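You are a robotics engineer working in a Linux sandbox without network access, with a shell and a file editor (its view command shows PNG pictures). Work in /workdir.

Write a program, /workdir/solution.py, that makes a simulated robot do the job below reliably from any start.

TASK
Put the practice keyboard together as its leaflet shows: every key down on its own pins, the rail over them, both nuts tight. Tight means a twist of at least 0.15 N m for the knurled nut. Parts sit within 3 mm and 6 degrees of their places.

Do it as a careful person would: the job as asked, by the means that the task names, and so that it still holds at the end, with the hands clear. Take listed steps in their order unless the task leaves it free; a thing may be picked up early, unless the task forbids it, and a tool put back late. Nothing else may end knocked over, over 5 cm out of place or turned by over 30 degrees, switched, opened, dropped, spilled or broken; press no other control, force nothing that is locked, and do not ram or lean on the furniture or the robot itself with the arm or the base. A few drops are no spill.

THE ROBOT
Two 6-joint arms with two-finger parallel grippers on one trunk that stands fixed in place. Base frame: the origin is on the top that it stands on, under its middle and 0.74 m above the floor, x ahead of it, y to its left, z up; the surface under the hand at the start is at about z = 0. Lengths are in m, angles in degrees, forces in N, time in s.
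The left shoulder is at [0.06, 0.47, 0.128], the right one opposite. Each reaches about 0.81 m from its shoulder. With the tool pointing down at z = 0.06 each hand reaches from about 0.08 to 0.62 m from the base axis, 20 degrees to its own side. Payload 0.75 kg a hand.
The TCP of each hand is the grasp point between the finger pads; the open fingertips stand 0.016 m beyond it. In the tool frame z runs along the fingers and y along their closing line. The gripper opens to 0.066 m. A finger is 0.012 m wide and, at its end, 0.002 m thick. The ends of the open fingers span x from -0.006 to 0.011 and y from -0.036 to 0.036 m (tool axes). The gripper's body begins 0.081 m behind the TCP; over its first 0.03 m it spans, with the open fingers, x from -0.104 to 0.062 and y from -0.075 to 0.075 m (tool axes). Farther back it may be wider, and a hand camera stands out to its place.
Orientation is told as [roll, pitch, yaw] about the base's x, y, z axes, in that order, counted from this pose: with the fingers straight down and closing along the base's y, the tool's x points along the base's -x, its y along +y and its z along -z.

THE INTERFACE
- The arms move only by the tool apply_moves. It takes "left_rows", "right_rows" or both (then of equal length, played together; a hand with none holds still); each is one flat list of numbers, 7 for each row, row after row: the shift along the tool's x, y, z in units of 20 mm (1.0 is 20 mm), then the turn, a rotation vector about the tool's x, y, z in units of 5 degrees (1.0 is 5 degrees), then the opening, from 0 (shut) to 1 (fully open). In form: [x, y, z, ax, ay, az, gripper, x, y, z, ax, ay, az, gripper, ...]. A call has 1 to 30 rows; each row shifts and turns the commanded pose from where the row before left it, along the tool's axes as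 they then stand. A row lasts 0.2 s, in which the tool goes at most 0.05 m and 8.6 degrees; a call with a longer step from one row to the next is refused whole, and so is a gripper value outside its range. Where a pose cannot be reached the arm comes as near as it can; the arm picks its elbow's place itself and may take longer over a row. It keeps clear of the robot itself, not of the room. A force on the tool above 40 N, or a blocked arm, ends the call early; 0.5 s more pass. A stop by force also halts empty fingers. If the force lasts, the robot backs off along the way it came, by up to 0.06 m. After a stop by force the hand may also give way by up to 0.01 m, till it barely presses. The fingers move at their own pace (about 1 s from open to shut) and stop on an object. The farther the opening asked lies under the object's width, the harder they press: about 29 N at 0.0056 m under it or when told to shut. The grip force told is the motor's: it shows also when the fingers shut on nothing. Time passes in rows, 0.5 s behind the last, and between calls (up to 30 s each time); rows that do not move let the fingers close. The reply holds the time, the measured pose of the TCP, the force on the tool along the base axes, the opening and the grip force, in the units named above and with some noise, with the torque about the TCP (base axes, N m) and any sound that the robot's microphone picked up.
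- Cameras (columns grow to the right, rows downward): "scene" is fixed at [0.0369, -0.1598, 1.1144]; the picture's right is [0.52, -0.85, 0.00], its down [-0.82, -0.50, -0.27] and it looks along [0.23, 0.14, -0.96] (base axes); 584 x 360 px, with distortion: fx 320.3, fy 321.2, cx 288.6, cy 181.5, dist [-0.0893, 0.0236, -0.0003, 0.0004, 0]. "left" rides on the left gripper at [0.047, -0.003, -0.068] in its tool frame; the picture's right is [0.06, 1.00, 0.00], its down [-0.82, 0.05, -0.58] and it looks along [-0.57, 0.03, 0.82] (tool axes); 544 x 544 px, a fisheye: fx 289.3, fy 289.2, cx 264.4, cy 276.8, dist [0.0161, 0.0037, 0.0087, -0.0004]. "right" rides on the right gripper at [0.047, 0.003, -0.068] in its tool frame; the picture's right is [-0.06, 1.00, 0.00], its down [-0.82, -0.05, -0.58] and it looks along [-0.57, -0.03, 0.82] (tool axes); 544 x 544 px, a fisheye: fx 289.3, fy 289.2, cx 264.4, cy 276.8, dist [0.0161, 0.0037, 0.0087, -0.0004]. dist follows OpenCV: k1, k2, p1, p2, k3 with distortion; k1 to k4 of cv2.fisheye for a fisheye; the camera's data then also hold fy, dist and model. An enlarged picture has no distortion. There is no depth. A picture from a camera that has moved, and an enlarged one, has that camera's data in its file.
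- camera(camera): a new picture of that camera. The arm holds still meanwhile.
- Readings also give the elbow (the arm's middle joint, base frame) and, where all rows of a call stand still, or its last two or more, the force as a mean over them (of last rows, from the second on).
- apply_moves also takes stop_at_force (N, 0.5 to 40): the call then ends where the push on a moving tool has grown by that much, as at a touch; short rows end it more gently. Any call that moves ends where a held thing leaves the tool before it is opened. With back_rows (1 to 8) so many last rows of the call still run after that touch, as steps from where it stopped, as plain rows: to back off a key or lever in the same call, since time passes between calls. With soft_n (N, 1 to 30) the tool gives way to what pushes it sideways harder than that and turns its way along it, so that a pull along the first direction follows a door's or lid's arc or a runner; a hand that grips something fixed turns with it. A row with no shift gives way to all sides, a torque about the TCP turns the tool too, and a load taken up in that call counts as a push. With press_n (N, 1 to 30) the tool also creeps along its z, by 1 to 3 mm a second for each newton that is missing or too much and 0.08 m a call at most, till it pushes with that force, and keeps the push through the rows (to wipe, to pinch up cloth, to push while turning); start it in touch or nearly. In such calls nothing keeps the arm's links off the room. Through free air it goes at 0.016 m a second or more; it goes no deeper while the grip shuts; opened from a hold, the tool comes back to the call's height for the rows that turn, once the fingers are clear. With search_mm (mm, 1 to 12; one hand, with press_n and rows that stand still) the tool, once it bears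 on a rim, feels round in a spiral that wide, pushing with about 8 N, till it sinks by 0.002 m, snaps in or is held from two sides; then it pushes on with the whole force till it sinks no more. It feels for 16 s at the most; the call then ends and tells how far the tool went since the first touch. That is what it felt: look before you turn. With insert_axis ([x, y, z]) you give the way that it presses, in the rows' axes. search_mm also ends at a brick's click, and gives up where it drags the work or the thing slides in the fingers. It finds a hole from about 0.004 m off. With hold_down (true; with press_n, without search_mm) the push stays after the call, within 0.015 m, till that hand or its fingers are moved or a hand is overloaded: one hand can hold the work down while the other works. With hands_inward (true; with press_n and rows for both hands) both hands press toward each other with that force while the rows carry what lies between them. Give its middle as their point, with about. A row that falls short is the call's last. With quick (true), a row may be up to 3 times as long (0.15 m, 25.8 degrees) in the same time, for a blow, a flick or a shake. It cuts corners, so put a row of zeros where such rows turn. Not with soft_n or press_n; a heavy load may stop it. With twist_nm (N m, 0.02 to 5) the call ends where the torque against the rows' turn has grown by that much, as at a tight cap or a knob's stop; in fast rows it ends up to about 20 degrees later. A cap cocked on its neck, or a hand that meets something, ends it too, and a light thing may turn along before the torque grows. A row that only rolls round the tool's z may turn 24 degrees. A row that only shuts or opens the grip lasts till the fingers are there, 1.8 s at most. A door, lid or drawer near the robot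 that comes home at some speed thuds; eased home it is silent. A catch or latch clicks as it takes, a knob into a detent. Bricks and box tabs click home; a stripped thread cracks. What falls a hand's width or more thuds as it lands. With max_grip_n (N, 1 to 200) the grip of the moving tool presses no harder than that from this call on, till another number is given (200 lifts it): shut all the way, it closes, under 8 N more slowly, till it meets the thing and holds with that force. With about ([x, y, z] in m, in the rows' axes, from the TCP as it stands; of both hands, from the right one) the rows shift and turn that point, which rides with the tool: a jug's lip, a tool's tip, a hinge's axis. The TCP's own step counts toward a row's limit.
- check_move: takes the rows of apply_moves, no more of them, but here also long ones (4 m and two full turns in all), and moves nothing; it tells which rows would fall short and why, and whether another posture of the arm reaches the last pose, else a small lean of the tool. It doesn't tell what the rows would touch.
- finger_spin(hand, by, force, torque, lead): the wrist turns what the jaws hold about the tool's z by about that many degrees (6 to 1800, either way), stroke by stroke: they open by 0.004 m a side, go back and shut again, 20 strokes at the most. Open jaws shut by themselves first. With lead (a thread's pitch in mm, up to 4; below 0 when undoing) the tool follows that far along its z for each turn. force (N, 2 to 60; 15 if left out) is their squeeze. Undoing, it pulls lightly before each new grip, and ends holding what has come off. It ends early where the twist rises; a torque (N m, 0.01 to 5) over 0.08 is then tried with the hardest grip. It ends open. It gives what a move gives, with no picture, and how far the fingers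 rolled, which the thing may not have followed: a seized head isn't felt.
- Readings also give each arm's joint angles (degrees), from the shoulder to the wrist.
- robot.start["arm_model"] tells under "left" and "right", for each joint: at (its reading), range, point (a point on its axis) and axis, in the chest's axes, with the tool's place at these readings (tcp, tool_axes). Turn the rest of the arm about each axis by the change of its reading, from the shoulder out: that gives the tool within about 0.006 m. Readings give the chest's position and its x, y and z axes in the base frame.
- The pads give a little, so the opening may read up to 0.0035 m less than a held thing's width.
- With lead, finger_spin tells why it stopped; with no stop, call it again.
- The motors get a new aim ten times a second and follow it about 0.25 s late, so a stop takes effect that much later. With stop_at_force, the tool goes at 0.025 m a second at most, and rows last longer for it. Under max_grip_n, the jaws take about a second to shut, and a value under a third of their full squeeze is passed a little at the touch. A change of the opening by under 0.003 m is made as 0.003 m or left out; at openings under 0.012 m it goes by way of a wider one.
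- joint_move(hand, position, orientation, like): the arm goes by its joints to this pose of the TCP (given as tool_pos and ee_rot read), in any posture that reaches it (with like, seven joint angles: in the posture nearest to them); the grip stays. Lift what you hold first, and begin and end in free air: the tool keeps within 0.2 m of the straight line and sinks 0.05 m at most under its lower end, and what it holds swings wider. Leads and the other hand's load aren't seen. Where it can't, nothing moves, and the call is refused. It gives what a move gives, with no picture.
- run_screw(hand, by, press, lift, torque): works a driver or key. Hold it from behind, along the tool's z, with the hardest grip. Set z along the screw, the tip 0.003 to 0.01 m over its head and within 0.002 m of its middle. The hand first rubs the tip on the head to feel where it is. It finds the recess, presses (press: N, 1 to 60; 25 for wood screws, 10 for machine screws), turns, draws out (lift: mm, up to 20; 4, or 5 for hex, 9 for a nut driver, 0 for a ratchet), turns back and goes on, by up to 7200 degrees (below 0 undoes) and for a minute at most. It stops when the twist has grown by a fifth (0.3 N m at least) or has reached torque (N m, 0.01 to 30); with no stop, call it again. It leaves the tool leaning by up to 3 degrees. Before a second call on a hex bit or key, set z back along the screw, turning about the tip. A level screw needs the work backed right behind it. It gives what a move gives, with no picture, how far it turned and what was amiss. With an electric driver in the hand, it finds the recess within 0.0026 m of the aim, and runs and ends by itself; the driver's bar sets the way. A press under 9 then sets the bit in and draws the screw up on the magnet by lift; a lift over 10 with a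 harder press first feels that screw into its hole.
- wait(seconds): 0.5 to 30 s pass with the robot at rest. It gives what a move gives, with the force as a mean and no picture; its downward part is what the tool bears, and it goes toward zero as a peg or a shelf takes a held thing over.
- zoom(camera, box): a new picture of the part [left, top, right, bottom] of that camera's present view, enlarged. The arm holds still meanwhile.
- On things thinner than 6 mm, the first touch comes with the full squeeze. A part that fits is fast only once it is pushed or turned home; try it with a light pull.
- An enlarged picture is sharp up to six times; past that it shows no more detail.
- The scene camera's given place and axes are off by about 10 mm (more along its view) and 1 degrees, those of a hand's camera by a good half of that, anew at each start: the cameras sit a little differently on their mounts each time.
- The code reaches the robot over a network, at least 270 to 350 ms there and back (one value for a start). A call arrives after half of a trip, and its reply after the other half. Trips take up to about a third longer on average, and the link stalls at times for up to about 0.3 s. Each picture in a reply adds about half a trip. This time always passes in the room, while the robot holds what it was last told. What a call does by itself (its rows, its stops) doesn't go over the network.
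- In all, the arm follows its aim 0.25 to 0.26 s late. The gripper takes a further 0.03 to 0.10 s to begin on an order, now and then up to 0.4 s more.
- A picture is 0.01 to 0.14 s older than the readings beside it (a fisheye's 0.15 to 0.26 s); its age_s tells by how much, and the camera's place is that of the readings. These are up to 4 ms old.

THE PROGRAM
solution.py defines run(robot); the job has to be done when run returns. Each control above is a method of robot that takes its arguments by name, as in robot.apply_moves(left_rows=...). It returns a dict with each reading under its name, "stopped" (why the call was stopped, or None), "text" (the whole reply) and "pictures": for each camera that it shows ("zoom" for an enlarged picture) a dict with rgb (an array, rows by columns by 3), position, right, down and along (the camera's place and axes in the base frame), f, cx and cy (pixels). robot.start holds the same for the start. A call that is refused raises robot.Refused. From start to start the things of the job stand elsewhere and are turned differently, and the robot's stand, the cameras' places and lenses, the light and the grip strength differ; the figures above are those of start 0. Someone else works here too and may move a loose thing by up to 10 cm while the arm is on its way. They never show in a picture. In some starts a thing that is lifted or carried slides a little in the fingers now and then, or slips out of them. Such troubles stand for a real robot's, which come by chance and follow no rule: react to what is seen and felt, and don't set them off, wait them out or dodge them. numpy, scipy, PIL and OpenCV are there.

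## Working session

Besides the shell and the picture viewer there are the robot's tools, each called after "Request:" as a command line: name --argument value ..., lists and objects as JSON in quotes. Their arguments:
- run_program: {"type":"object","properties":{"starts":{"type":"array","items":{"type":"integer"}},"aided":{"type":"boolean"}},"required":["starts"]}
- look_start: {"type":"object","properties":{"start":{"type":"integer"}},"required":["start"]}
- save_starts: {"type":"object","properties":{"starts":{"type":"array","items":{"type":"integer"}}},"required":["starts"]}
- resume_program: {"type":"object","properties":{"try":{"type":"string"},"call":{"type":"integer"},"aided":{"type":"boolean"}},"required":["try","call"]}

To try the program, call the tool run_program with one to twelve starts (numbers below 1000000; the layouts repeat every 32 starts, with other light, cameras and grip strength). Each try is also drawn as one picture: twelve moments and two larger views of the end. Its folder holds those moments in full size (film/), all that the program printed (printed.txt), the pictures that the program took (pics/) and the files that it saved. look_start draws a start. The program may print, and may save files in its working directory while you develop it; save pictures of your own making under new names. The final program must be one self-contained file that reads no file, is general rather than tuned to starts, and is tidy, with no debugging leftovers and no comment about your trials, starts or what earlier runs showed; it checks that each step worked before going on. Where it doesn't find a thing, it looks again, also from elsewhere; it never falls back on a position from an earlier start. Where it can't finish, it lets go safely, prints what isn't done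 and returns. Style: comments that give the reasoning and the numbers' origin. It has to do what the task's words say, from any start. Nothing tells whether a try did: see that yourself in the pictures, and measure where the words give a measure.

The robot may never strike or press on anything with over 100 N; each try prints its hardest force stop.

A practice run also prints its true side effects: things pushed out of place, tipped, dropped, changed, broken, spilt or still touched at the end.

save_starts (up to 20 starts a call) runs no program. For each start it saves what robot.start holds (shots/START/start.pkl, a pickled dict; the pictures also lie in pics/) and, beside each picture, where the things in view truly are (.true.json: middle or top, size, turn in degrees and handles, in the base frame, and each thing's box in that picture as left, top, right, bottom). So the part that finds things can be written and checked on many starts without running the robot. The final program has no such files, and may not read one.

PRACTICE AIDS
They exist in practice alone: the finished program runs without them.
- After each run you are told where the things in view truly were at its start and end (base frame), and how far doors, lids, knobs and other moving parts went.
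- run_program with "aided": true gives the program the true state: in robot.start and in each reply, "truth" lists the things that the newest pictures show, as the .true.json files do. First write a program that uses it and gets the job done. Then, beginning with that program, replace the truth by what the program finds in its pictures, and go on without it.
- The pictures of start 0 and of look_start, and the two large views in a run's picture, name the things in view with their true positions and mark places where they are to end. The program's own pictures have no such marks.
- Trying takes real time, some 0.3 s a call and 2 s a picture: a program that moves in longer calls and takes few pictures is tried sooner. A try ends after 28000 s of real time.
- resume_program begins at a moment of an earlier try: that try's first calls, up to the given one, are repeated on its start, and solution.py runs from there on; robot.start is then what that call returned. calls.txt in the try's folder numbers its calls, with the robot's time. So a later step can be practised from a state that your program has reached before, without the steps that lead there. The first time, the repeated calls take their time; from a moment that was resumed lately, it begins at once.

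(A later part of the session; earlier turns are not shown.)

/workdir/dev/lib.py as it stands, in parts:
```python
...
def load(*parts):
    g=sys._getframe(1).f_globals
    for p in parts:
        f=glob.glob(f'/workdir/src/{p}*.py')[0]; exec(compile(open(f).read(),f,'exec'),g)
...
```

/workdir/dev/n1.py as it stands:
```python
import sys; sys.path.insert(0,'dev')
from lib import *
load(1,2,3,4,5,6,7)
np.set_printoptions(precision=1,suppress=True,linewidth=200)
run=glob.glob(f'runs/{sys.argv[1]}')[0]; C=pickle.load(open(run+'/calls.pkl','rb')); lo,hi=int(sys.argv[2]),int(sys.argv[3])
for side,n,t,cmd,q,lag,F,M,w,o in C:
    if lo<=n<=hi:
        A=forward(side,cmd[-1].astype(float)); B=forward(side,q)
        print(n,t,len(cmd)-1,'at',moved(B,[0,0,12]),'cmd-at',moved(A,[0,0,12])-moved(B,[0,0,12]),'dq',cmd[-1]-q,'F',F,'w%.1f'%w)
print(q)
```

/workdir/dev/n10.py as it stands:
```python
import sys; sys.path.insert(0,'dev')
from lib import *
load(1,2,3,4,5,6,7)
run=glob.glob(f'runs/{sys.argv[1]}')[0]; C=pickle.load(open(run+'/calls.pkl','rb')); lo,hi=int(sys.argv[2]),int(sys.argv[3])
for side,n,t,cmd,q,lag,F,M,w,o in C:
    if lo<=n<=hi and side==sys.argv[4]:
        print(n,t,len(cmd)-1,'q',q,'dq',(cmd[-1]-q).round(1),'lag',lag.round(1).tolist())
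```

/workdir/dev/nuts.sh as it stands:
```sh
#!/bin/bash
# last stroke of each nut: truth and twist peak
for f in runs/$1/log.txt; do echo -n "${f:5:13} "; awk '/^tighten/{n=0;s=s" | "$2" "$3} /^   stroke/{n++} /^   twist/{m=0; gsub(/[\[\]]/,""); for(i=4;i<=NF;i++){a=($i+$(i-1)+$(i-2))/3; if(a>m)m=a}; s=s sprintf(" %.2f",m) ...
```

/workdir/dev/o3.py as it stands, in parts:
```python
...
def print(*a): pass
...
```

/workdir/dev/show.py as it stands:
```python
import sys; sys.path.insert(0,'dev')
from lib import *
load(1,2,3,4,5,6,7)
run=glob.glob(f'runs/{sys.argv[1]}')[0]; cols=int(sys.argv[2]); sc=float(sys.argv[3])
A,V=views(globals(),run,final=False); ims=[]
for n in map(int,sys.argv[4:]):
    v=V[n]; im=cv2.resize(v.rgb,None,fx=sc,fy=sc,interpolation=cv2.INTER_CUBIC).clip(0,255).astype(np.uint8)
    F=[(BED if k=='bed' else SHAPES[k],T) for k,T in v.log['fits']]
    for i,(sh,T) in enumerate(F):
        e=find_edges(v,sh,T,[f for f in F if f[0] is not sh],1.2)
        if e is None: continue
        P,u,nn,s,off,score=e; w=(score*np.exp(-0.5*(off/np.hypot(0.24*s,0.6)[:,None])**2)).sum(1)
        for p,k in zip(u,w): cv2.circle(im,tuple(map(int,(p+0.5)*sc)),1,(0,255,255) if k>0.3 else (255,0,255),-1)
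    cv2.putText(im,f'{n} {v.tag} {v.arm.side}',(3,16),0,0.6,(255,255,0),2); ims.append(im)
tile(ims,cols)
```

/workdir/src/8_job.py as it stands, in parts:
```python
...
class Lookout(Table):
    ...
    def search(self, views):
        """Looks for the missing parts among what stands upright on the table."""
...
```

```bash
cd /workdir; python3 dev/n1.py 030_start193 167 168; awk '$2>1060 && $2<1560' runs/030_start193/calls.txt | head -30; awk '/^rail /{f=1} f' runs/030_start200/log.txt | cut -c1-620 | sed -n 48,62p; python3 dev/n1.py 030_start200 174 175 | head -20; python3 dev/show.py 030_start200 3 1 164 165 166 167 168 173
```

```text
167 1508.8 37 at [ 268.6 -473.5  190.1] cmd-at [ 3.1 -2.3  4.3] dq [-0.7 -0.  -0.8  0.1  0.1 -0.8] F [-3.5, -0.6, -3.6] w35.3
167 1518.9 36 at [126.7 -45.2 103. ] cmd-at [ 0.4 -1.3  4.6] dq [-0.  -0.5 -0.1  0.  -0.2 -0. ] F [0.7, -2.5, 2.9] w38.0
168 1521.9 6 at [140.1 -44.1  89.7] cmd-at [-12.1  -2.4  -7.4] dq [-1.1  0.6  0.5 -0.7 -0.9 -0.1] F [2.4, 0.1, 17.6] w37.6
168 1524.0 6 at [140.  -44.3  89.7] cmd-at [-16.3  -2.4 -12.1] dq [-1.6  1.2  0.3 -0.5 -0.7 -0.4] F [3.4, 7.1, 19.6] w37.6
168 1526.0 6 at [139.6 -44.6  89.5] cmd-at [-19.7  -2.1 -15.9] dq [-2.   1.4  0.6 -0.4 -0.9 -0.9] F [4.9, 6.5, 27.5] w38.0
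168 1528.1 6 at [139.7 -44.8  89.6] cmd-at [-21.   -1.4 -20.3] dq [-2.1  1.9  0.6 -0.5 -0.8 -0.9] F [4.6, 5.0, 31.3] w38.0
168 1530.1 6 at [139.5 -44.9  89.5] cmd-at [-21.   -0.6 -24.4] dq [-2.2  2.3  0.8 -0.4 -0.9 -0.9] F [4.1, 5.4, 34.6] w38.0
168 1532.2 6 at [139.4 -45.   89.5] cmd-at [-21.   -0.1 -26.2] dq [-2.1  2.2  1.2 -0.4 -1.3 -0.7] F [3.2, 8.8, 32.2] w37.6
168 1534.2 6 at [139.3 -45.1  89.5] cmd-at [-20.9   0.5 -27.5] dq [-2.1  2.4  1.1 -0.4 -1.  -0.8] F [5.2, 6.0, 38.1] w38.0
168 1536.3 6 at [139.1 -45.   89.6] cmd-at [-20.8   0.8 -28. ] dq [-2.1  2.5  1.1 -0.4 -1.  -0.6] F [4.0, 7.1, 37.5] w37.6
168 1538.3 6 at [139.2 -45.2  89.6] cmd-at [-20.8   1.2 -28.4] dq [-2.1  2.6  1.  -0.4 -0.8 -0.6] F [4.8, 5.3, 38.2] w38.0
168 1539.4 1 at [139.2 -45.3  89.6] cmd-at [ 0.   0.1 -0. ] dq [-0.  -0.   0.   0.  -0.  -0.1] F [4.2, 6.2, 37.0] w37.6
168 1540.7 1 at [142.4 -46.2  89.9] cmd-at [-3.3  1.1 -0.2] dq [-0.3 -0.   0.  -0.2  0.4  0.3] F [4.1, 6.4, 31.5] w44.8
168 1542.5 5 at [117.8 -47.7  98.5] cmd-at [21.9 -1.9 36.9] dq [ 2.2 -3.1 -1.7  0.3  0.7  0.7] F [-1.4, 9.8, -1.6] w46.0
168 1543.6 1 at [117.8 -48.   98.6] cmd-at [ 0.   0.2 -0.1] dq [-0.   0.  -0.   0.   0.1 -0. ] F [-0.3, 5.2, 0.1] w46.0
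168 1544.8 1 at [118.1 -48.7  98.9] cmd-at [-0.3  1.  -0.4] dq [ 0.   0.1 -0.1 -0.   0.3 -0.1] F [0.6, -2.9, 1.5] w54.0
168 1546.6 5 at [119.3 -50.5 118. ] cmd-at [-1.1 -1.1 17.2] dq [-0.1 -1.3 -1.   0.   0.8 -0.2] F [-0.4, -0.2, -4.3] w54.0
168 1557.7 36 at [285.1 458.3 187.6] cmd-at [3.1 1.5 2.7] dq [ 0.4  0.1 -0.6 -0.1 -0.2  0.6] F [-3.0, -0.8, -2.9] w54.0
168 1565.8 28 at [147.4 -63.5 185.4] cmd-at [-1.8  2.5  7.5] dq [ 0.2 -0.5 -0.7  0.2  0.1  0.5] F [-0.4, -6.7, -2.1] w66.1
[  1.1 -27.2 121.1  -3.8  84.1   1.3]
500 1060.1 s apply_moves
501 1060.5 s camera
502 1063.7 s joint_move
503 1069.2 s apply_moves
504 1070.2 s joint_move
505 1077.8 s apply_moves
506 1080.2 s apply_moves
507 1080.6 s camera
508 1082.9 s apply_moves
509 1083.2 s camera
510 1085.5 s apply_moves
511 1087.5 s apply_moves
512 1089.6 s apply_moves
513 1091.0 s apply_moves
514 1093.3 s apply_moves
515 1093.6 s camera
516 1094.9 s joint_move
517 1101.4 s apply_moves
518 1101.7 s camera
519 1104.3 s apply_moves
520 1105.6 s apply_moves
521 1107.8 s apply_moves
522 1110.0 s joint_move
523 1117.0 s apply_moves
524 1121.0 s apply_moves
525 1121.3 s camera
526 1123.6 s apply_moves
527 1124.0 s camera
528 1126.2 s apply_moves
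529 1128.3 s apply_moves
  held 173 0.51 7 [ -0.39  -6.22   0.25 -30.48   0.17  -0.17]
  bed 173 ['0.67'] [ 0.07 -0.27 -0.26 -0.4   0.07  0.05]
  off [ -3.62  -0.02  24.99 -30.4    0.56   0.38] [-6.3, 9.7, 3.4] ([0.35, -0.043, 0.081], 0, 84.0)
  RETRY False
rail: it has turned too far in the fingers
    TEXT t: 1481.5 | left_tool_pos: [0.1883, 0.0136, 0.0458] | left_ee_rot: [27.8, -26.4, 45.4] | left_force: [2.0, -14.0, 6.4] | left_ft_torque: [-0.07, 0.21, -0.1] | left_opening: 0.0211 | left_grasp_force: 28.6 | left_joint angles: [76.4, 63.0, 0.0, 28.3, -6.2, 125.8, 126.5] | left_elbow: [0.1289, 0.1842, 0.211] | left hand out of reach, approached as far as the arm can: row 7 (row 7: joint 5 at its end (1 is at the shou [  3.74 -10.24  17.69  -5.1  -16.27  32.52]
rail: the arm did not follow
    TEXT t: 1485.4 | left_tool_pos: [0.1885, 0.0152, 0.046] | left_ee_rot: [27.7, -27.2, 46.1] | left_force: [2.1, -16.3, 0.1] | left_ft_torque: [-0.06, 0.19, 0.02] | left_opening: 0.021 | left_grasp_force: 29.0 | left_joint angles: [76.4, 62.8, 0.0, 28.9, -6.5, 125.8, 127.3] | left_elbow: [0.1289, 0.1841, 0.212] | left hand out of reach, approached as far as the arm can: row 1 (row 1: joint 5 at its end (1 is at the should [ -0.    -0.28  18.23  -3.22 -16.13  -5.36]
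rail: the arm did not follow
    TEXT t: 1489.2 | left_tool_pos: [0.1909, 0.0156, 0.0619] | left_ee_rot: [26.1, -27.1, 47.2] | left_force: [1.5, -9.5, -2.9] | left_ft_torque: [-0.19, 0.05, -0.01] | left_opening: 0.021 | left_grasp_force: 28.7 | left_joint angles: [76.3, 60.7, 0.0, 29.5, -7.0, 126.1, 127.6] | left_elbow: [0.129, 0.1878, 0.2231] | left hand out of reach, approached as far as the arm can: row 1 (row 1: joint 5 at its end (1 is at the shou [  0.12  -2.46  18.89  -3.09 -16.23  -5.05]
rail: the arm did not follow
    TEXT t: 1493.1 | left_tool_pos: [0.1924, 0.0172, 0.0723] | left_ee_rot: [25.4, -27.2, 47.5] | left_force: [2.6, -12.8, -0.9] | left_ft_torque: [0.08, 0.11, 0.01] | left_opening: 0.021 | left_grasp_force: 28.9 | left_joint angles: [76.3, 59.2, 0.0, 30.4, -7.5, 126.3, 127.5] | left_elbow: [0.1281, 0.19, 0.231] | left hand out of reach, approached as far as the arm can: row 1 (row 1: joint 5 at its end (1 is at the shoulde [  0.06  -3.65  19.61  -2.75 -15.05  -4.33]
rail: the arm did not follow
    TEXT t: 1497.1 | left_tool_pos: [0.193, 0.0169, 0.0836] | left_ee_rot: [24.0, -26.5, 48.0] | left_force: [2.2, -15.0, -2.2] | left_ft_torque: [0.0, 0.06, 0.01] | left_opening: 0.021 | left_grasp_force: 28.7 | left_joint angles: [76.2, 57.4, 0.0, 31.2, -7.6, 125.8, 127.4] | left_elbow: [0.128, 0.1929, 0.2391] | left hand out of reach, approached as far as the arm can: row 1 (row 1: joint 5 at its end (1 is at the shoulde [ -0.01  -5.35  20.66  -3.1  -14.93  -4.39]
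rail: the arm did not follow
174 1468.5 6 at [351.3 -28.6  93.6] cmd-at [ 1.  -4.5 25.7] dq [-0.1 -1.7 -1.4 -0.2  0.5 -0.3] F [0.3, 0.2, -3.0] w20.8
174 1469.5 1 at [351.6 -29.1  95.2] cmd-at [ 0.7 -4.  24.1] dq [-0.1 -1.7 -1.1 -0.2  0.3 -0.4] F [-1.2, 1.3, -4.1] w20.8
174 1481.5 45 at [187.6  20.9  36.3] cmd-at [-25.5   9.8   8.4] dq [ -3.7  10.2 -17.7   5.1  16.3 -32.5] F [2.0, -14.0, 6.4] w21.1
174 1482.5 1 at [187.7  21.   36.3] cmd-at [-0.  -0.1  0. ] dq [ 0.   0.1 -0.2 -0.1  0.1  0. ] F [1.1, -12.2, 5.8] w21.1
174 1485.4 9 at [187.8  22.6  36.6] cmd-at [ 1.   7.1 88.1] dq [  0.    0.3 -18.2   3.2  16.1   5.4] F [2.1, -16.3, 0.1] w21.0
174 1486.4 1 at [188.1  22.8  36.6] cmd-at [-0.2 -0.2  0. ] dq [ 0.   0.1 -0.3 -0.1  0.2 -0. ] F [2.7, -14.4, -0.7] w21.0
174 1489.2 9 at [190.4  22.8  52.3] cmd-at [-1.1  8.  72.5] dq [ -0.1   2.5 -18.9   3.1  16.2   5. ] F [1.5, -9.5, -2.9] w21.0
174 1490.2 1 at [190.5  22.9  52.6] cmd-at [-0.1 -0.1 -0.3] dq [-0.  0. -0. -0. -0. -0.] F [1.5, -8.6, -3.1] w21.0
174 1493.1 8 at [192.   24.3  62.7] cmd-at [-0.2  4.3 62.5] dq [ -0.1   3.6 -19.6   2.7  15.    4.3] F [2.6, -12.8, -0.9] w21.0
174 1494.1 1 at [192.   24.1  64.3] cmd-at [-0.   0.3 -1.7] dq [ 0.   0.5 -0.6 -0.   0.5  0. ] F [3.5, -14.4, -0.9] w21.0
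174 1497.1 7 at [192.6  23.8  73.8] cmd-at [ 1.5  3.3 51.8] dq [  0.    5.4 -20.7   3.1  14.9   4.4] F [2.2, -15.0, -2.2] w21.0
174 1498.1 1 at [192.7  23.8  74. ] cmd-at [-0.1  0.  -0.2] dq [-0.  -0.   0.1 -0.  -0.1 -0. ] F [3.0, -13.3, -1.0] w21.0
174 1501.1 7 at [193.1  24.8  81.9] cmd-at [ 1.8  0.  44. ] dq [ -0.    6.7 -22.    3.   14.6   4.2] F [4.3, -15.8, -0.6] w21.0
174 1502.1 1 at [193.1  24.9  82.1] cmd-at [-0.  -0.1 -0.2] dq [ 0.   0.2 -0.3 -0.1  0.2 -0. ] F [3.3, -13.2, -1.1] w21.0
174 1505.3 6 at [194.6  26.2  88.8] cmd-at [ 0.9 -2.4 37.5] dq [ -0.    3.9 -15.2   1.6  10.2   2.9] F [1.6, -6.4, -3.3] w21.0
174 1506.3 1 at [194.7  25.7  91. ] cmd-at [-0.1  0.5 -2.2] dq [ 0.  -0.   0.5 -0.  -0.3 -0. ] F [3.2, -10.9, -1.5] w21.0
174 1509.4 6 at [195.1  26.1 100.3] cmd-at [ 1.5 -1.6 25.8] dq [  0.    3.5 -11.8   1.5   8.1   2.2] F [1.0, -5.3, -1.7] w20.8
174 1511.6 10 at [179.4  27.2  58.7] cmd-at [-16.8   4.5 -14.9] dq [ -2.   15.1 -23.    3.   16.7 -13.8] F [-2.8, 12.8, -1.7] w20.8
174 1512.6 1 at [179.3  27.1  58.7] cmd-at [ 0.1  0.1 -0. ] dq [ 0.  -0.   0.1  0.  -0.   0. ] F [-3.0, 12.5, -0.3] w20.8
174 1515.6 8 at [180.7  27.7  65.8] cmd-at [ 2.   1.5 59.2] dq [  0.    6.1 -23.5   4.   16.9   6.1] F [2.0, -9.4, -2.5] w20.8
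```

View /workdir/pics/m.png

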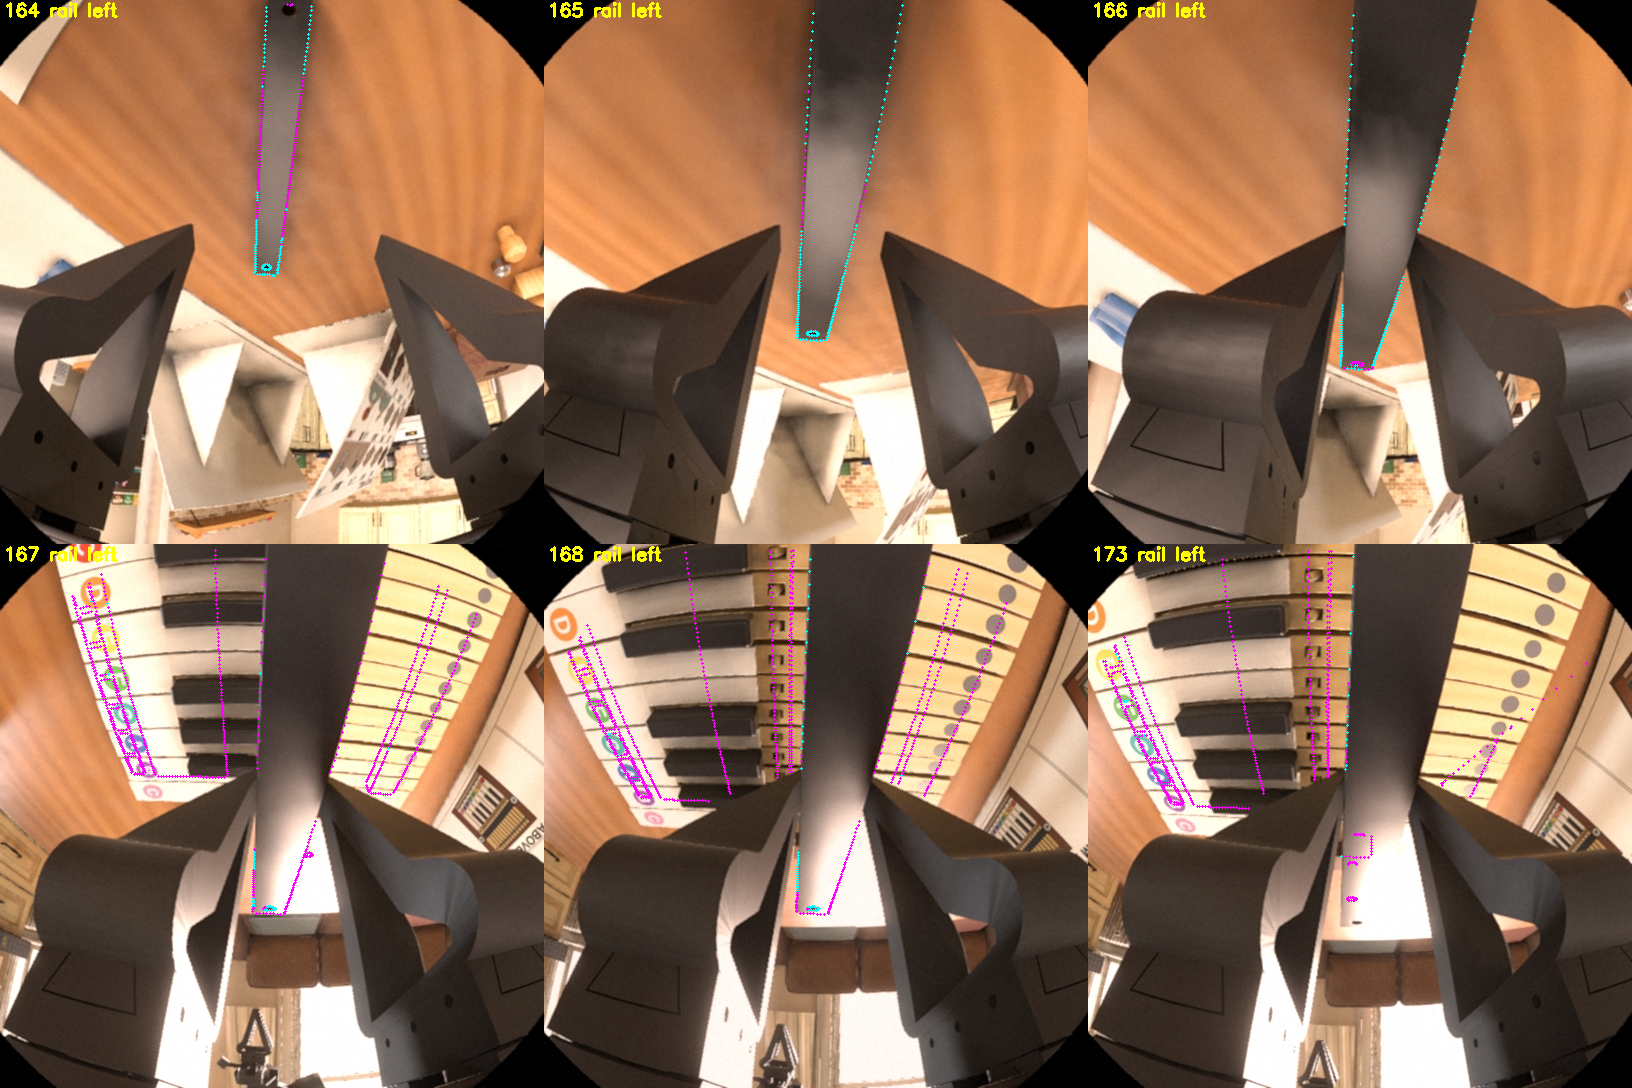

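```bash
cd /workdir; python3 dev/n1.py 030_start193 171 172 | head -8; python3 dev/n10.py 030_start193 167 168 left | head -4; python3 dev/n10.py 030_start193 171 172 left | head -3; python3 dev/show.py 030_start193 3 1 166 167 171
```

```text
171 1584.7 20 at [ 269.  -476.4  187.8] cmd-at [ 2.6 -1.6  5.8] dq [-0.4 -0.1 -1.1  0.   0.4 -0.4] F [-2.9, 0.3, -2.4] w66.1
171 1595.5 36 at [116.5 -43.4  89.9] cmd-at [ 0.5 -0.8 -0.1] dq [ 0.1  0.2 -0.2 -0.   0.  -0. ] F [0.0, -1.3, 12.2] w37.2
172 1598.6 6 at [127.4 -43.2  69.9] cmd-at [-5.6 -1.5 -0.6] dq [-0.5  0.2 -0.2 -0.4  0.   0. ] F [0.3, -0.6, 12.2] w37.6
172 1600.7 6 at [123.  -45.   70.3] cmd-at [-0.6 -0.4  1.8] dq [-0.  -0.4  0.3 -0.1 -0.4  0. ] F [1.2, -1.5, 6.9] w37.6
172 1602.7 6 at [125.  -44.4  71.7] cmd-at [-0.8 -1.   3.2] dq [-0.  -0.3 -0.1 -0.2  0.   0. ] F [0.7, -1.7, 2.2] w37.6
172 1604.8 6 at [127.2 -44.4  73.2] cmd-at [-1.5 -1.1  3.9] dq [-0.1 -0.5  0.1 -0.2 -0.2 -0. ] F [0.3, -1.9, 2.6] w37.6
172 1606.8 6 at [127.6 -45.3  74.1] cmd-at [-1.5 -0.4  4.5] dq [-0.2 -0.4 -0.1  0.   0.2  0. ] F [0.0, -1.5, 2.4] w37.6
172 1608.9 6 at [127.7 -44.3  76.4] cmd-at [-1.4 -1.3  3.5] dq [-0.1 -0.4 -0.  -0.2 -0.2 -0. ] F [-0.1, -1.4, 2.0] w37.6
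167 1518.9 36 q [ -80.96   33.05   63.26   -4.12   81.66 -153.85] dq [-0.  -0.5 -0.1  0.  -0.2 -0. ] lag [[-0.1, -1.3, -0.9, -0.2, -0.3, -0.1], [0.4, -0.6, -0.0, 0.1, 0.1, 0.3]]
168 1521.9 6 q [ -79.8    32.9    66.08   -3.38   78.07 -153.72] dq [-1.1  0.6  0.5 -0.7 -0.9 -0.1] lag [[-0.1, -1.3, -0.9, -0.2, -0.3, -0.0], [0.4, -0.5, -0.0, 0.1, 0.1, 0.3]]
168 1524.0 6 q [ -79.67   32.71   66.44   -3.75   77.65 -153.5 ] dq [-1.6  1.2  0.3 -0.5 -0.7 -0.4] lag [[-0.5, -1.3, -0.9, -0.4, -0.5, -0.0], [0.4, -0.1, 0.2, 0.1, 0.1, 0.3]]
168 1526.0 6 q [ -79.67   32.83   66.27   -3.87   77.77 -152.97] dq [-2.   1.4  0.6 -0.4 -0.9 -0.9] lag [[-0.9, -1.3, -0.9, -0.4, -0.6, -0.0], [0.4, 0.3, 0.2, 0.1, 0.1, 0.3]]
171 1595.5 36 q [ -81.97   33.54   64.93   -4.32   80.44 -154.41] dq [ 0.1  0.2 -0.2 -0.   0.  -0. ] lag [[-1.0, -1.3, -0.8, -0.4, -1.0, -0.6], [0.4, 0.8, 1.0, 0.1, 0.2, 0.4]]
172 1598.6 6 q [ -80.98   34.34   67.42   -3.86   76.82 -154.18] dq [-0.5  0.2 -0.2 -0.4  0.   0. ] lag [[-0.6, -1.3, -0.8, -0.4, -0.6, -0.4], [0.4, 0.5, 0.6, 0.1, 0.2, 0.4]]
172 1600.7 6 q [ -81.36   34.8    66.55   -4.18   77.5  -154.02] dq [-0.  -0.4  0.3 -0.1 -0.4  0. ] lag [[-0.5, -1.3, -0.8, -0.4, -0.4, -0.2], [0.4, 0.4, 0.3, 0.1, 0.2, 0.4]]
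```

View /workdir/pics/m.png

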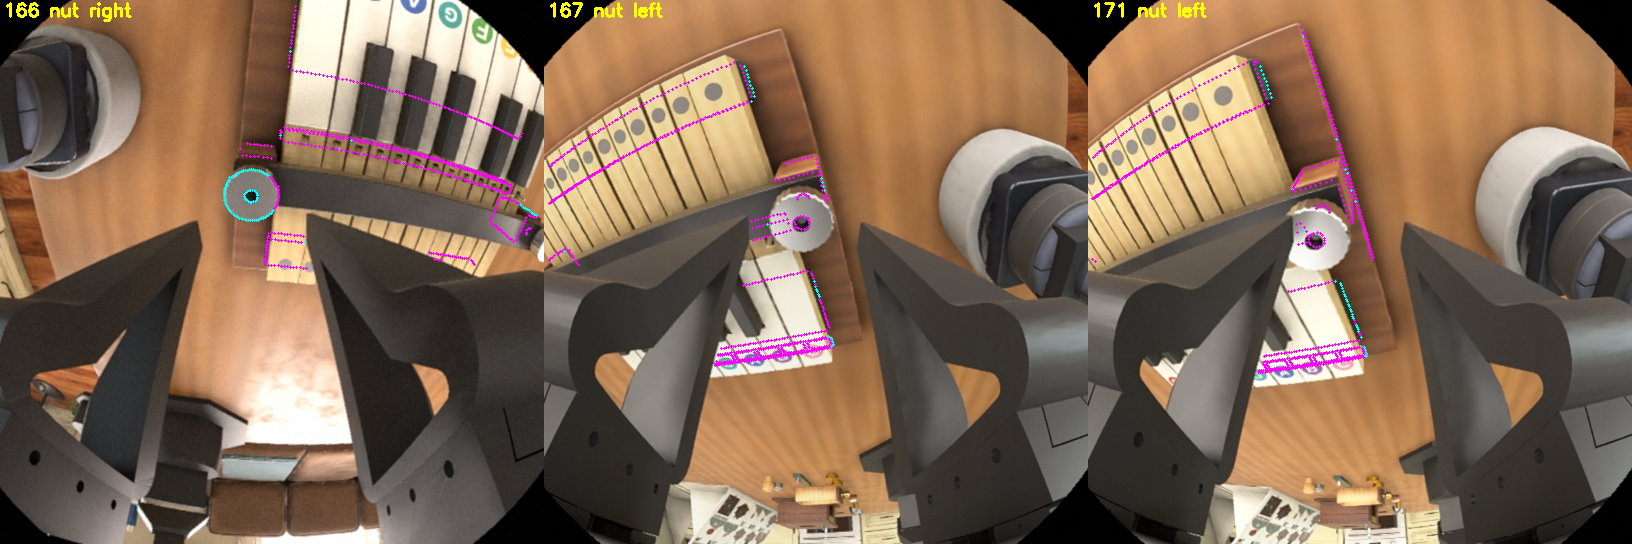

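```bash
cd /workdir; cat > dev/o8.py <<'E'
import glob,re,sys
for f in sorted(sum((glob.glob(f'runs/{p}/log.txt') for p in sys.argv[1:]),[])):
    L=open(f).read().split('\n'); on=False; out=[]
    for l in L:
        if re.match(r'rail (left|right)',l): on='goal' in l; out+=[' '.join(l.split()[1:3])]*on
        elif re.match(r'(nut|rail:)',l): on=False
        elif on:
            v=re.search(r'\[(.*?)\]',l)
            if l.startswith('  sight'): out.append('s%s/%.1f/%.1f'%(l.split()[2],*map(float,v[1].split()[1:3])))
            if l.startswith('   rub'): out.append('r%s(%.0f %.0f %.0f)'%(l.split()[1],*map(float,v[1].split())))
            if l.startswith('  held'):
                g=list(map(float,v[1].split())); out.append('h%s'%l.split()[2]+('/%.0f°'%g[3] if abs(g[3])>1.5 else ''))
            if l.startswith('  off'): out.append('tilt%s'%re.search(r'\], (\d+),',l[-30:])[1] if re.search(r'\], (\d+),',l[-30:]) else '')
    print(f[5:17],' '.join(out)[:250])
E
python3 dev/o8.py '030*' '029*' '028*' '024*'; python3 - <<'E'
import pickle
s=pickle.load(open('/workdir/shots/0/start.pkl','rb'))
print([(j['range']) for j in s['arm_model']['left']['joints']] if 'joints' in s['arm_model']['left'] else s['arm_model']['left'])
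E
```

```text
024_start130 
024_start133 
024_start135 
024_start139 right 0/90/0/0 s0.65/-0.5/-1.3 s0.64/-0.2/0.1 h0.90 h0.88 h0.97 r0(1 -1 13) r0(0 -2 6) h0.95 tilt0
024_start143 
024_start144 
024_start145 
024_start146 
024_start151 
024_start156 
024_start157 
024_start158 right 0/90/0/0 s0.94/0.2/-0.2 s0.95/0.0/0.1 h1.00 h0.94 h0.94 r0(-0 -1 14) r0(-1 -2 8) h0.90 tilt1
028_start130 right 0/90/0/0 s0.88/-0.5/-0.5 s0.61/0.0/0.2 h0.66 h0.92 h0.98 r0(1 0 11) r0(1 1 5) h0.88 tilt1
028_start133 left 0/90/10/0 s0.93/-0.8/0.4 s0.85/-0.0/0.1 h0.98 h1.00 h0.91 r0(-0 0 15) r0(-1 0 6) h0.88 tilt0
028_start146 right 0/90/0/0 s0.70/2.0/-1.8 s0.70/-0.2/0.2 h0.99 h0.91 h0.99 r0(1 -1 11) r0(2 -1 4) h0.81 tilt0
029_start166 right 0/90/0/0 s0.89/0.0/-0.4 s0.66/-0.0/0.3 h0.71 h0.93 h1.00 r0(0 -0 14) r0(0 -0 6) h0.93 tilt0
029_start167 right 0/90/0/0 s0.84/-0.9/-0.8 s0.87/-0.2/0.2 h1.00 h0.88 h0.98 r0(-0 -1 16) r0(0 -0 9) h0.95/-4° tilt5 h0.95 r0(0 -0 14) r0(-0 -0 7) h0.96 tilt1
029_start170 left 0/90/-10/0 s0.95/-0.3/-0.2 s0.96/0.2/-0.1 h0.75 h0.52 h0.59 r0(1 -0 10) r0(1 -1 2) h0.73 tilt0
029_start171 right 0/90/0/0 s0.69/-0.4/-1.5 s0.66/-0.2/-0.1 h0.92 h0.86 h0.95 r0(1 1 14) r0(1 1 6) h0.86/4° tilt4 h0.97 r0(0 1 18) r0(1 1 10) r0(0 1 5) h0.86/3° tilt4 h0.97 r0(-0 1 13) r0(-1 1 5) h0.90/3° tilt3 h0.96 r0(1 -0 16) r0(1 0 11) r0(0 1 6) h0.85/4° tilt
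029_start173 right 0/90/0/0 s0.96/1.3/-0.9 s0.73/0.2/0.1 h0.57 h0.95 h1.00 r0(-2 1 14) r0(-1 0 6) h0.90 tilt0
029_start175 right 0/90/0/0 s0.92/-0.3/-0.5 s0.95/0.1/-0.0 h0.99 h0.75 h0.76 r0(1 -0 15) r0(0 -0 8) h0.65/3° tilt3 h0.76 r0(-0 -0 13) r0(-0 -0 6) h0.70 tilt1
029_start176 right 0/90/0/0 s0.90/1.1/-0.7 s0.90/-0.2/0.5 h0.99 h0.94 h0.94 r0(-0 2 13) r0(-0 2 6) h0.92/3° tilt3 h0.99 r1(1 2 20) r0(-0 2 12) r0(-1 3 5) h0.95/-2° tilt2
029_start177 left 0/90/10/0 s0.95/-0.3/0.2 s0.89/-0.1/0.5 h1.00 h0.92 h0.99 r0(0 -0 12) r0(0 -0 6) h0.78 tilt0
029_start183 right 0/90/0/0 s0.67/-1.1/-0.4 s0.61/-0.1/0.3 h1.00 h0.91 h0.93 r0(1 0 12) r0(1 -0 4) h0.84 tilt0
029_start188 left 0/90/0/0 s0.80/-0.2/0.6 s0.81/0.0/0.8 h1.00 h0.76 h0.94 r0(-0 -1 13) r0(-0 -1 5) h0.94 tilt0
029_start189 left 0/90/0/0 s0.93/0.3/-0.5 s0.89/-0.1/0.1 h1.00 h0.72 h0.76 r0(0 1 15) r0(-1 1 13) r1(1 0 4) h0.60 tilt0
029_start190 right 0/90/10/0 s0.89/-0.5/0.9 s0.73/0.1/0.8 h0.79 h0.92 h0.99 r0(-0 1 14) r0(-1 1 9) h0.87/-4° tilt5 h1.00 r0(1 -0 13) r0(1 -0 6) h0.80 tilt1
030_start192 left 0/90/10/0 s0.99/-0.3/-0.5 s0.00/-0.0/0.5 left 0/90/10/0 s0.82/-0.3/-0.4 s0.86/-0.1/0.3 h1.00 h0.93 h0.99 r0(0 1 16) r0(-0 1 15) r1(1 0 8) h0.86/-4° tilt4
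030_start193 left 0/90/-10/0 s0.93/-0.7/-1.8 s0.64/-0.2/-0.0 h0.56 h0.57 h0.70 r0(0 1 15) r0(1 1 9) h0.85 tilt0
030_start195 left 0/90/20/0 s0.94/-0.2/-0.3 s0.93/0.0/-0.2 h1.00 h0.94 h0.91 r0(-1 -0 15) r0(-0 -1 8) h0.92 tilt0
030_start196 left 0/90/-10/0 s0.74/-1.1/-0.9 s0.93/-0.2/0.0 h0.86 h0.54 h0.61 r0(-1 -1 12) r0(-2 -1 5) h0.51 tilt0
030_start200 left 0/90/-20/0 s0.53/-5.6/0.9 s0.85/0.1/-2.3 h0.86 h0.50 h0.51 r1(2 1 26) r2(4 1 26) r3(4 1 26) r4(5 1 26) r5(6 1 26) r6(7 2 25) r7(8 1 25) h0.49 tilt0 h0.57 r1(2 1 26) r2(2 1 26) r3(4 2 26) r4(5 2 26) r5(5 2 26) r6(6 2 25) r7(7 1 25) h0.43 tilt0 h0
030_start201 right 0/90/0/0 s0.80/2.0/-0.0 s0.83/-0.0/0.0 h1.00 h0.91 h0.93 r0(0 0 13) r0(0 0 6) h0.89 tilt0
030_start204 right 0/90/0/0 s0.79/-1.5/-1.9 s0.86/-0.3/-0.1 h1.00 h0.91 h0.92 r0(-0 1 17) r0(-1 1 13) r0(-1 2 13) r1(-1 3 14) r2(-1 2 13) r3(-1 2 13) r4(-0 -0 9) r0(-1 1 6) h0.94/-4° tilt3
030_start206 left 0/90/20/0 s0.95/0.1/-0.2 s0.96/0.3/0.8 h0.90 h0.93 h0.94 r0(-0 -1 11) r0(-1 -1 4) h0.84 tilt0
030_start211 left 0/90/-20/0 s0.74/0.3/1.2 s0.49/0.1/0.3 h0.45 h0.31 h0.26 r0(-0 0 11) r0(-0 -0 7) h0.33 tilt0
030_start212 left 0/90/-10/0 s0.89/-0.4/-0.4 s0.78/0.1/0.5 h0.63 h0.63 h0.65 r0(1 1 17) r0(1 1 10) r0(1 1 6) h0.54 tilt0
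030_start213 left 0/90/20/0 s0.98/-0.1/-1.1 s0.99/0.0/0.6 h0.99 h0.93 h0.99 r0(-2 -0 14) r0(-2 -1 8) h0.93 tilt0
030_start221 
{'at': [53.41, 23.96, 0.0, 57.42, 0.06, 99.54, 53.09], 'range': [[-175.0, 175.0], [-104.0, 70.0], [0.0, 0.0], [2.0, 178.0], [-175.0, 175.0], [-105.0, 126.0], [-175.0, 175.0]], 'point': [[0.06, 0.47, -0.048], [0.06, 0.47, 0.0], [0.06, 0.47, 0.0], [0.1651, 0.3285, 0.25], [0.2829, 0.1697, 0.28], [0.3419, 0.0903, 0.2949], [0.3408, 0.0916, 0.1902]], 'axis': [[0.0, 0.0, -1.0], [0.8029, 0.5961, 0.0], [0.0, 0.0, 0.0], [0.8029, 0.5961, 0.0], [-0.5894, 0.7938, -0.1498], [0.803, 0.596, -0.001], [0.0105, -0.0124, 0.9999]], 'slides': [False, False, False, False, False, False, False], 'tcp': [0.3399, 0.0928, 0.0952], 'tool_axes': [[-0.9999, 0.0048, 0.0097], [0.005, 0.9999, 0.0123], [-0.0097, 0.0124, -0.9999]]}
```

```bash
cd /workdir; grep -B14 -A12 "turned too far" runs/030_start204/log.txt | grep -v anchor | cut -c1-170; echo =====; grep -B12 -A14 "does not show" runs/030_start211/log.txt | grep -v "anchor\|track" | cut -c1-170; for s in 192 201 204 212; do echo == $s; grep -B3 -A6 "not where" runs/030_start$s/log.txt | grep "sight\|found" | cut -c1-120; done; dev/nuts.sh '030*'
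```

```text
   rub 0 [-0.93  0.8   6.19] [-8.0, -7.3, 6.6]
  held 165 0.94 1 [-0.03 -0.67  0.1  -3.78  0.    0.14]
  bed 165 ['0.55'] [ 0.06  0.09 -0.19  0.25 -0.14 -0.01]
  off [ 0.64 -0.24  6.1  -3.28 -0.14 -0.34] [-8.0, -7.3, 6.6] ([0.352, -0.116, 0.062], 3, 97.0)
  bed 166 ['0.57'] [-0.11  0.53  0.1   0.26 -0.14 -0.18]
  SEATED 166 0.94 [ 0.49  0.08 -1.16  0.11  0.02 -0.18] ([0.352, -0.116, 0.055], 0, 97.0)
nut right 0/60/0/0 goal t 1345.7
  sight 167 0.99 [ 0.29  0.63 -1.2  -0.16 -0.29  0.01] 
  sight 168 0.99 [ 0.3  -0.09  0.03 -0.02 -0.    0.  ] 
  down -0.8 -0.3 0.3
  width 22.3 23.5
  held 169 0.82 3 [-0.17  0.64  0.92  0.   -0.01  0.  ]
  held 170 0.84 3 [ 1.32  2.47  0.57  8.65 -4.99 -0.  ]
  bed 170 ['0.58'] [ 0.96 -0.03 -0.55  0.05 -0.17  0.  ]
nut: it has turned too far in the fingers
  held 171 0.86 3 [-1.26 -2.44 -0.15 -8.66  5.    0.  ]
  bed 173 ['0.59'] [-0.87  0.42 -0.36  0.07 -0.11  0.1 ]
  review nut 0.97 [ 0.73 -0.93  0.7  -0.16 -0.56 -0.  ]
  review nut 0.93 [ 0.08  0.34  1.45  0.06  0.18 -0.  ]
nut right 0/60/0/0 goal t 1420.8
  sight 175 0.97 [-0.27  0.11 -1.03  0.15  0.54  0.01] 
  sight 176 0.96 [ 0.27  0.1  -0.11 -0.01  0.02  0.  ] 
  down 0.4 0.9 0.1
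  width 22.0 23.5
  held 177 0.94 1 [-0.11  0.14  0.24  0.01  0.   -0.  ]
  held 178 0.75 3 [-0.14 -0.15  0.69  0.01 -0.02  0.  ]
  bed 178 ['0.60'] [ 0.81 -0.5  -0.42 -0.02 -0.26 -0.12]
=====
  bed 43 ['0.90'] [-0.1   0.16  0.45  0.17 -0.18 -0.01]
  off [ 0.52  0.32 17.16  0.41  0.44 -0.5 ] [-0.7, -1.1, 7.9] ([0.254, -0.029, 0.059], 5, 97.0)
  RETRY True
   rub 0 [-2.19  1.22 17.06] [-1.5, -7.2, 5.6]
   rub 1 [-1.64 -0.5  13.6 ] [3.0, 8.2, 5.7]
   rub 0 [-2.91 -0.08 11.76] [-4.4, -8.9, 5.1]
  held 44 unmoved
  bed 44 ['0.85'] [-0.37  0.08  0.54  0.19 -0.19  0.01]
  off [-2.28 -0.35 11.58  0.25  0.4  -0.06] [-4.4, -8.9, 5.1] ([0.251, -0.026, 0.062], 17, 98.0)
  bed 45 ['0.69'] [ 0.24 -0.31  0.18  0.09  0.05 -0.01]
  SEATED 45 0.28 [-2.37  0.5  -0.2  -0.11 -0.11  2.41] ([0.248, -0.022, 0.057], 36, 90.0)
red: it does not show in its place
  bed 46 ['0.57'] [ 0.86  0.15  0.18  0.2  -0.05  0.03]
  review red 0.29 [-1.7  -0.63  1.36 -0.29  2.3   2.81]
  review teal 0.76 [-1.3  -1.95 -1.72  0.09  0.63 -0.01]
  review sharp 0.49 [-1.01 -2.43  0.4  -0.31  0.25 -0.48]
  found red [242.64 -32.81  50.02] 88 0 tilt 40 err 3
  found sharp [250.19  93.3   -1.16] -90 0 tilt 7 err 3
red left 20/90/0/0 (array([486.62, 308.83]), 5) t 295.6
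  sight 49 0.98 [-0.77 -1.07  0.28  0.56 -1.54 -0.2 ] 0.70
  sight 50 0.99 [ 0.22 -0.45  0.04 -0.08 -1.02  0.04] 0.70
  down -0.2 -1.9 0.2
  width 12.0 13
  held 51 0.87 1 [-1.1   0.33 -0.42 -0.37 -0.01 -0.48]
== 192
  sight 135 0.99 [-0.35 -0.31 -0.47 -0.28 -0.   -0.13] 
  sight 136 0.00 [ 0.01 -0.    0.48  0.28  0.   -0.01] 
  found rail [426.37 303.07  -1.43] -2 0 tilt 0 err 9
  sight 140 0.82 [ 0.39 -0.28 -0.36 -0.07 -0.   -0.06] 
  sight 141 0.86 [-0.38 -0.09  0.28 -0.03 -0.    0.02] 
== 201
  sight 166 0.95 [ 1.56 -0.73 -0.95 -0.01  0.08  0.01] 
  sight 167 0.00 [ 0.56 -0.21  0.97  0.01 -0.08 -0.  ] 
  found nut [ 624.71 -333.41   -3.17] 0 0 tilt 0 err 498
  sight 171 0.99 [-1.25 -0.48 -1.37  0.01  0.12  0.  ] 
  sight 172 0.93 [ 0.51 -0.06 -0.57  0.06  0.04 -0.  ] 
== 204
  sight 36 1.00 [-0.8   0.26  0.09  0.25  0.   -0.1 ] 0.97
  sight 37 0.37 [ 4.96  1.14 -0.87 -0.18  0.03 -0.07] 0.70
== 212
  sight 89 1.00 [-0.31 -0.04  0.24  0.04  0.   -0.1 ] 0.94
  sight 90 0.00 [-0.72 -0.55 -0.18 -0.03 -0.01  0.85] 0.70
  found pink [147.77 289.58   0.38] -101 0 tilt 0 err 3
  sight 94 1.00 [-0.33  0.13  0.89 -0.03 -0.   -0.08] 0.95
  sight 95 0.96 [ 0.13  0.21  0.02  0.05 -0.01 -0.04] 0.94
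030_start192/  | left 46 0.30 0.30 n8 [0.571, -0.351, 0.007], | right 45 0.31 0.33 n8 [0.32, -0.136, 0.068],
030_start193/  | right 46 0.31 0.31 n8 [0.352, -0.039, 0.068], | left 35 | left 35 0.31 0.36 n11 [0.352, -0.039, 0.068],
030_start195/  | left 46 0.35 0.34 n8 [0.589, -0.284, 0.007], | right 46 0.32 0.30 n8 [0.353, -0.139, 0.068],
030_start196/  | left 45 0.32 0.31 n8 [0.349, 0.087, 0.068], | right 46 0.32 0.32 n8 [0.34, -0.13, 0.068],
030_start200/ 
030_start201/  | left 46 0.30 0.35 n8 [0.339, 0.071, 0.068], | right 45 0.33 0.37 n8 [0.34, 0.07, 0.068],
030_start204/  | left 46 0.32 0.35 n8 [0.337, -0.01, 0.068], | right 46 0.32 0.33 n8 [0.337, -0.01, 0.068],
030_start206/  | left 45 0.31 0.34 n9 [0.363, 0.081, 0.068], | right 46 0.31 0.35 n8 [0.352, -0.138, 0.068],
030_start211/  | left 46 0.30 0.32 n8 [0.257, -0.012, 0.068], | right 46 0.31 0.30 n8 [0.258, -0.013, 0.068],
030_start212/  | left 45 0.32 0.33 n9 [0.36, 0.085, 0.068], | right 46 0.32 0.35 n8 [0.361, 0.082, 0.068],
030_start213/  | left 46 0.31 0.37 n8 [0.357, 0.045, 0.068], | right 45 0.34 0.31 n9 [0.357, 0.044, 0.068],
030_start221/ 
```

```bash
cd /workdir; grep -v "anchor" runs/030_start211/log.txt | sed -n 18,44p | cut -c1-170; python3 dev/show.py 030_start211 4 0.8 36 37 38 40 41 43 44 45
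```

```text
red right -18/90/0/0 goal t 184.7
  sight 36 0.54 [ 0.72 -0.55  0.45  0.19  0.   -0.26] 0.79
  sight 37 0.63 [ 0.   -0.46 -0.87 -0.08 -0.01 -0.03] 0.70
  down -0.2 0.3 0.5
  width 12.0 13
  held 38 0.64 3 [-0.15 -2.74 -3.03 -9.17 -0.02 -0.16]
   track [0. 0.] [0.36 0.02] [0.36 0.02]
  held 39 unmoved
  bed 39 ['0.82'] [-0.35 -0.38  0.31  0.12 -0.16  0.03]
   track [0. 0.] [0.87 0.94] [0.87 0.94]
  held 40 unmoved
  bed 40 ['0.69'] [-0.    0.2   0.62  0.13 -0.17  0.03]
  settled [ 0.53 -0.03 27.74] ([0.255, -0.029, 0.059], 6, 98.0)
   track [-22.5  -0. ] [0.53 0.87] [0.38 0.  ]
  held 41 0.34 1 [ 0.21  0.25 -0.56 -2.21  0.02 -0.25]
  bed 41 ['0.81'] [-0.11 -0.23  0.75  0.13 -0.17  0.01]
  off [-0.99  4.02 22.25 20.36  0.73 -0.46] [-1.0, 0.0, 7.0] ([0.253, -0.027, 0.061], 14, 98.0)
  RETRY False
   track [-1.  -0.4] [0.78 0.9 ] [0.79 0.11]
  held 42 0.61 1 [-0.04 -1.   -0.55 -3.6  -0.01  0.32]
  bed 42 ['0.82'] [ 0.08 -0.    0.48  0.16 -0.18 -0.02]
  settled [ 0.74  0.7  27.73] ([0.254, -0.029, 0.063], 3, 98.0)
   track [0. 0.] [0.67 0.01] [0.67 0.01]
  held 43 unmoved
  bed 43 ['0.90'] [-0.1   0.16  0.45  0.17 -0.18 -0.01]
  off [ 0.52  0.32 17.16  0.41  0.44 -0.5 ] [-0.7, -1.1, 7.9] ([0.254, -0.029, 0.059], 5, 97.0)
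  RETRY True
```

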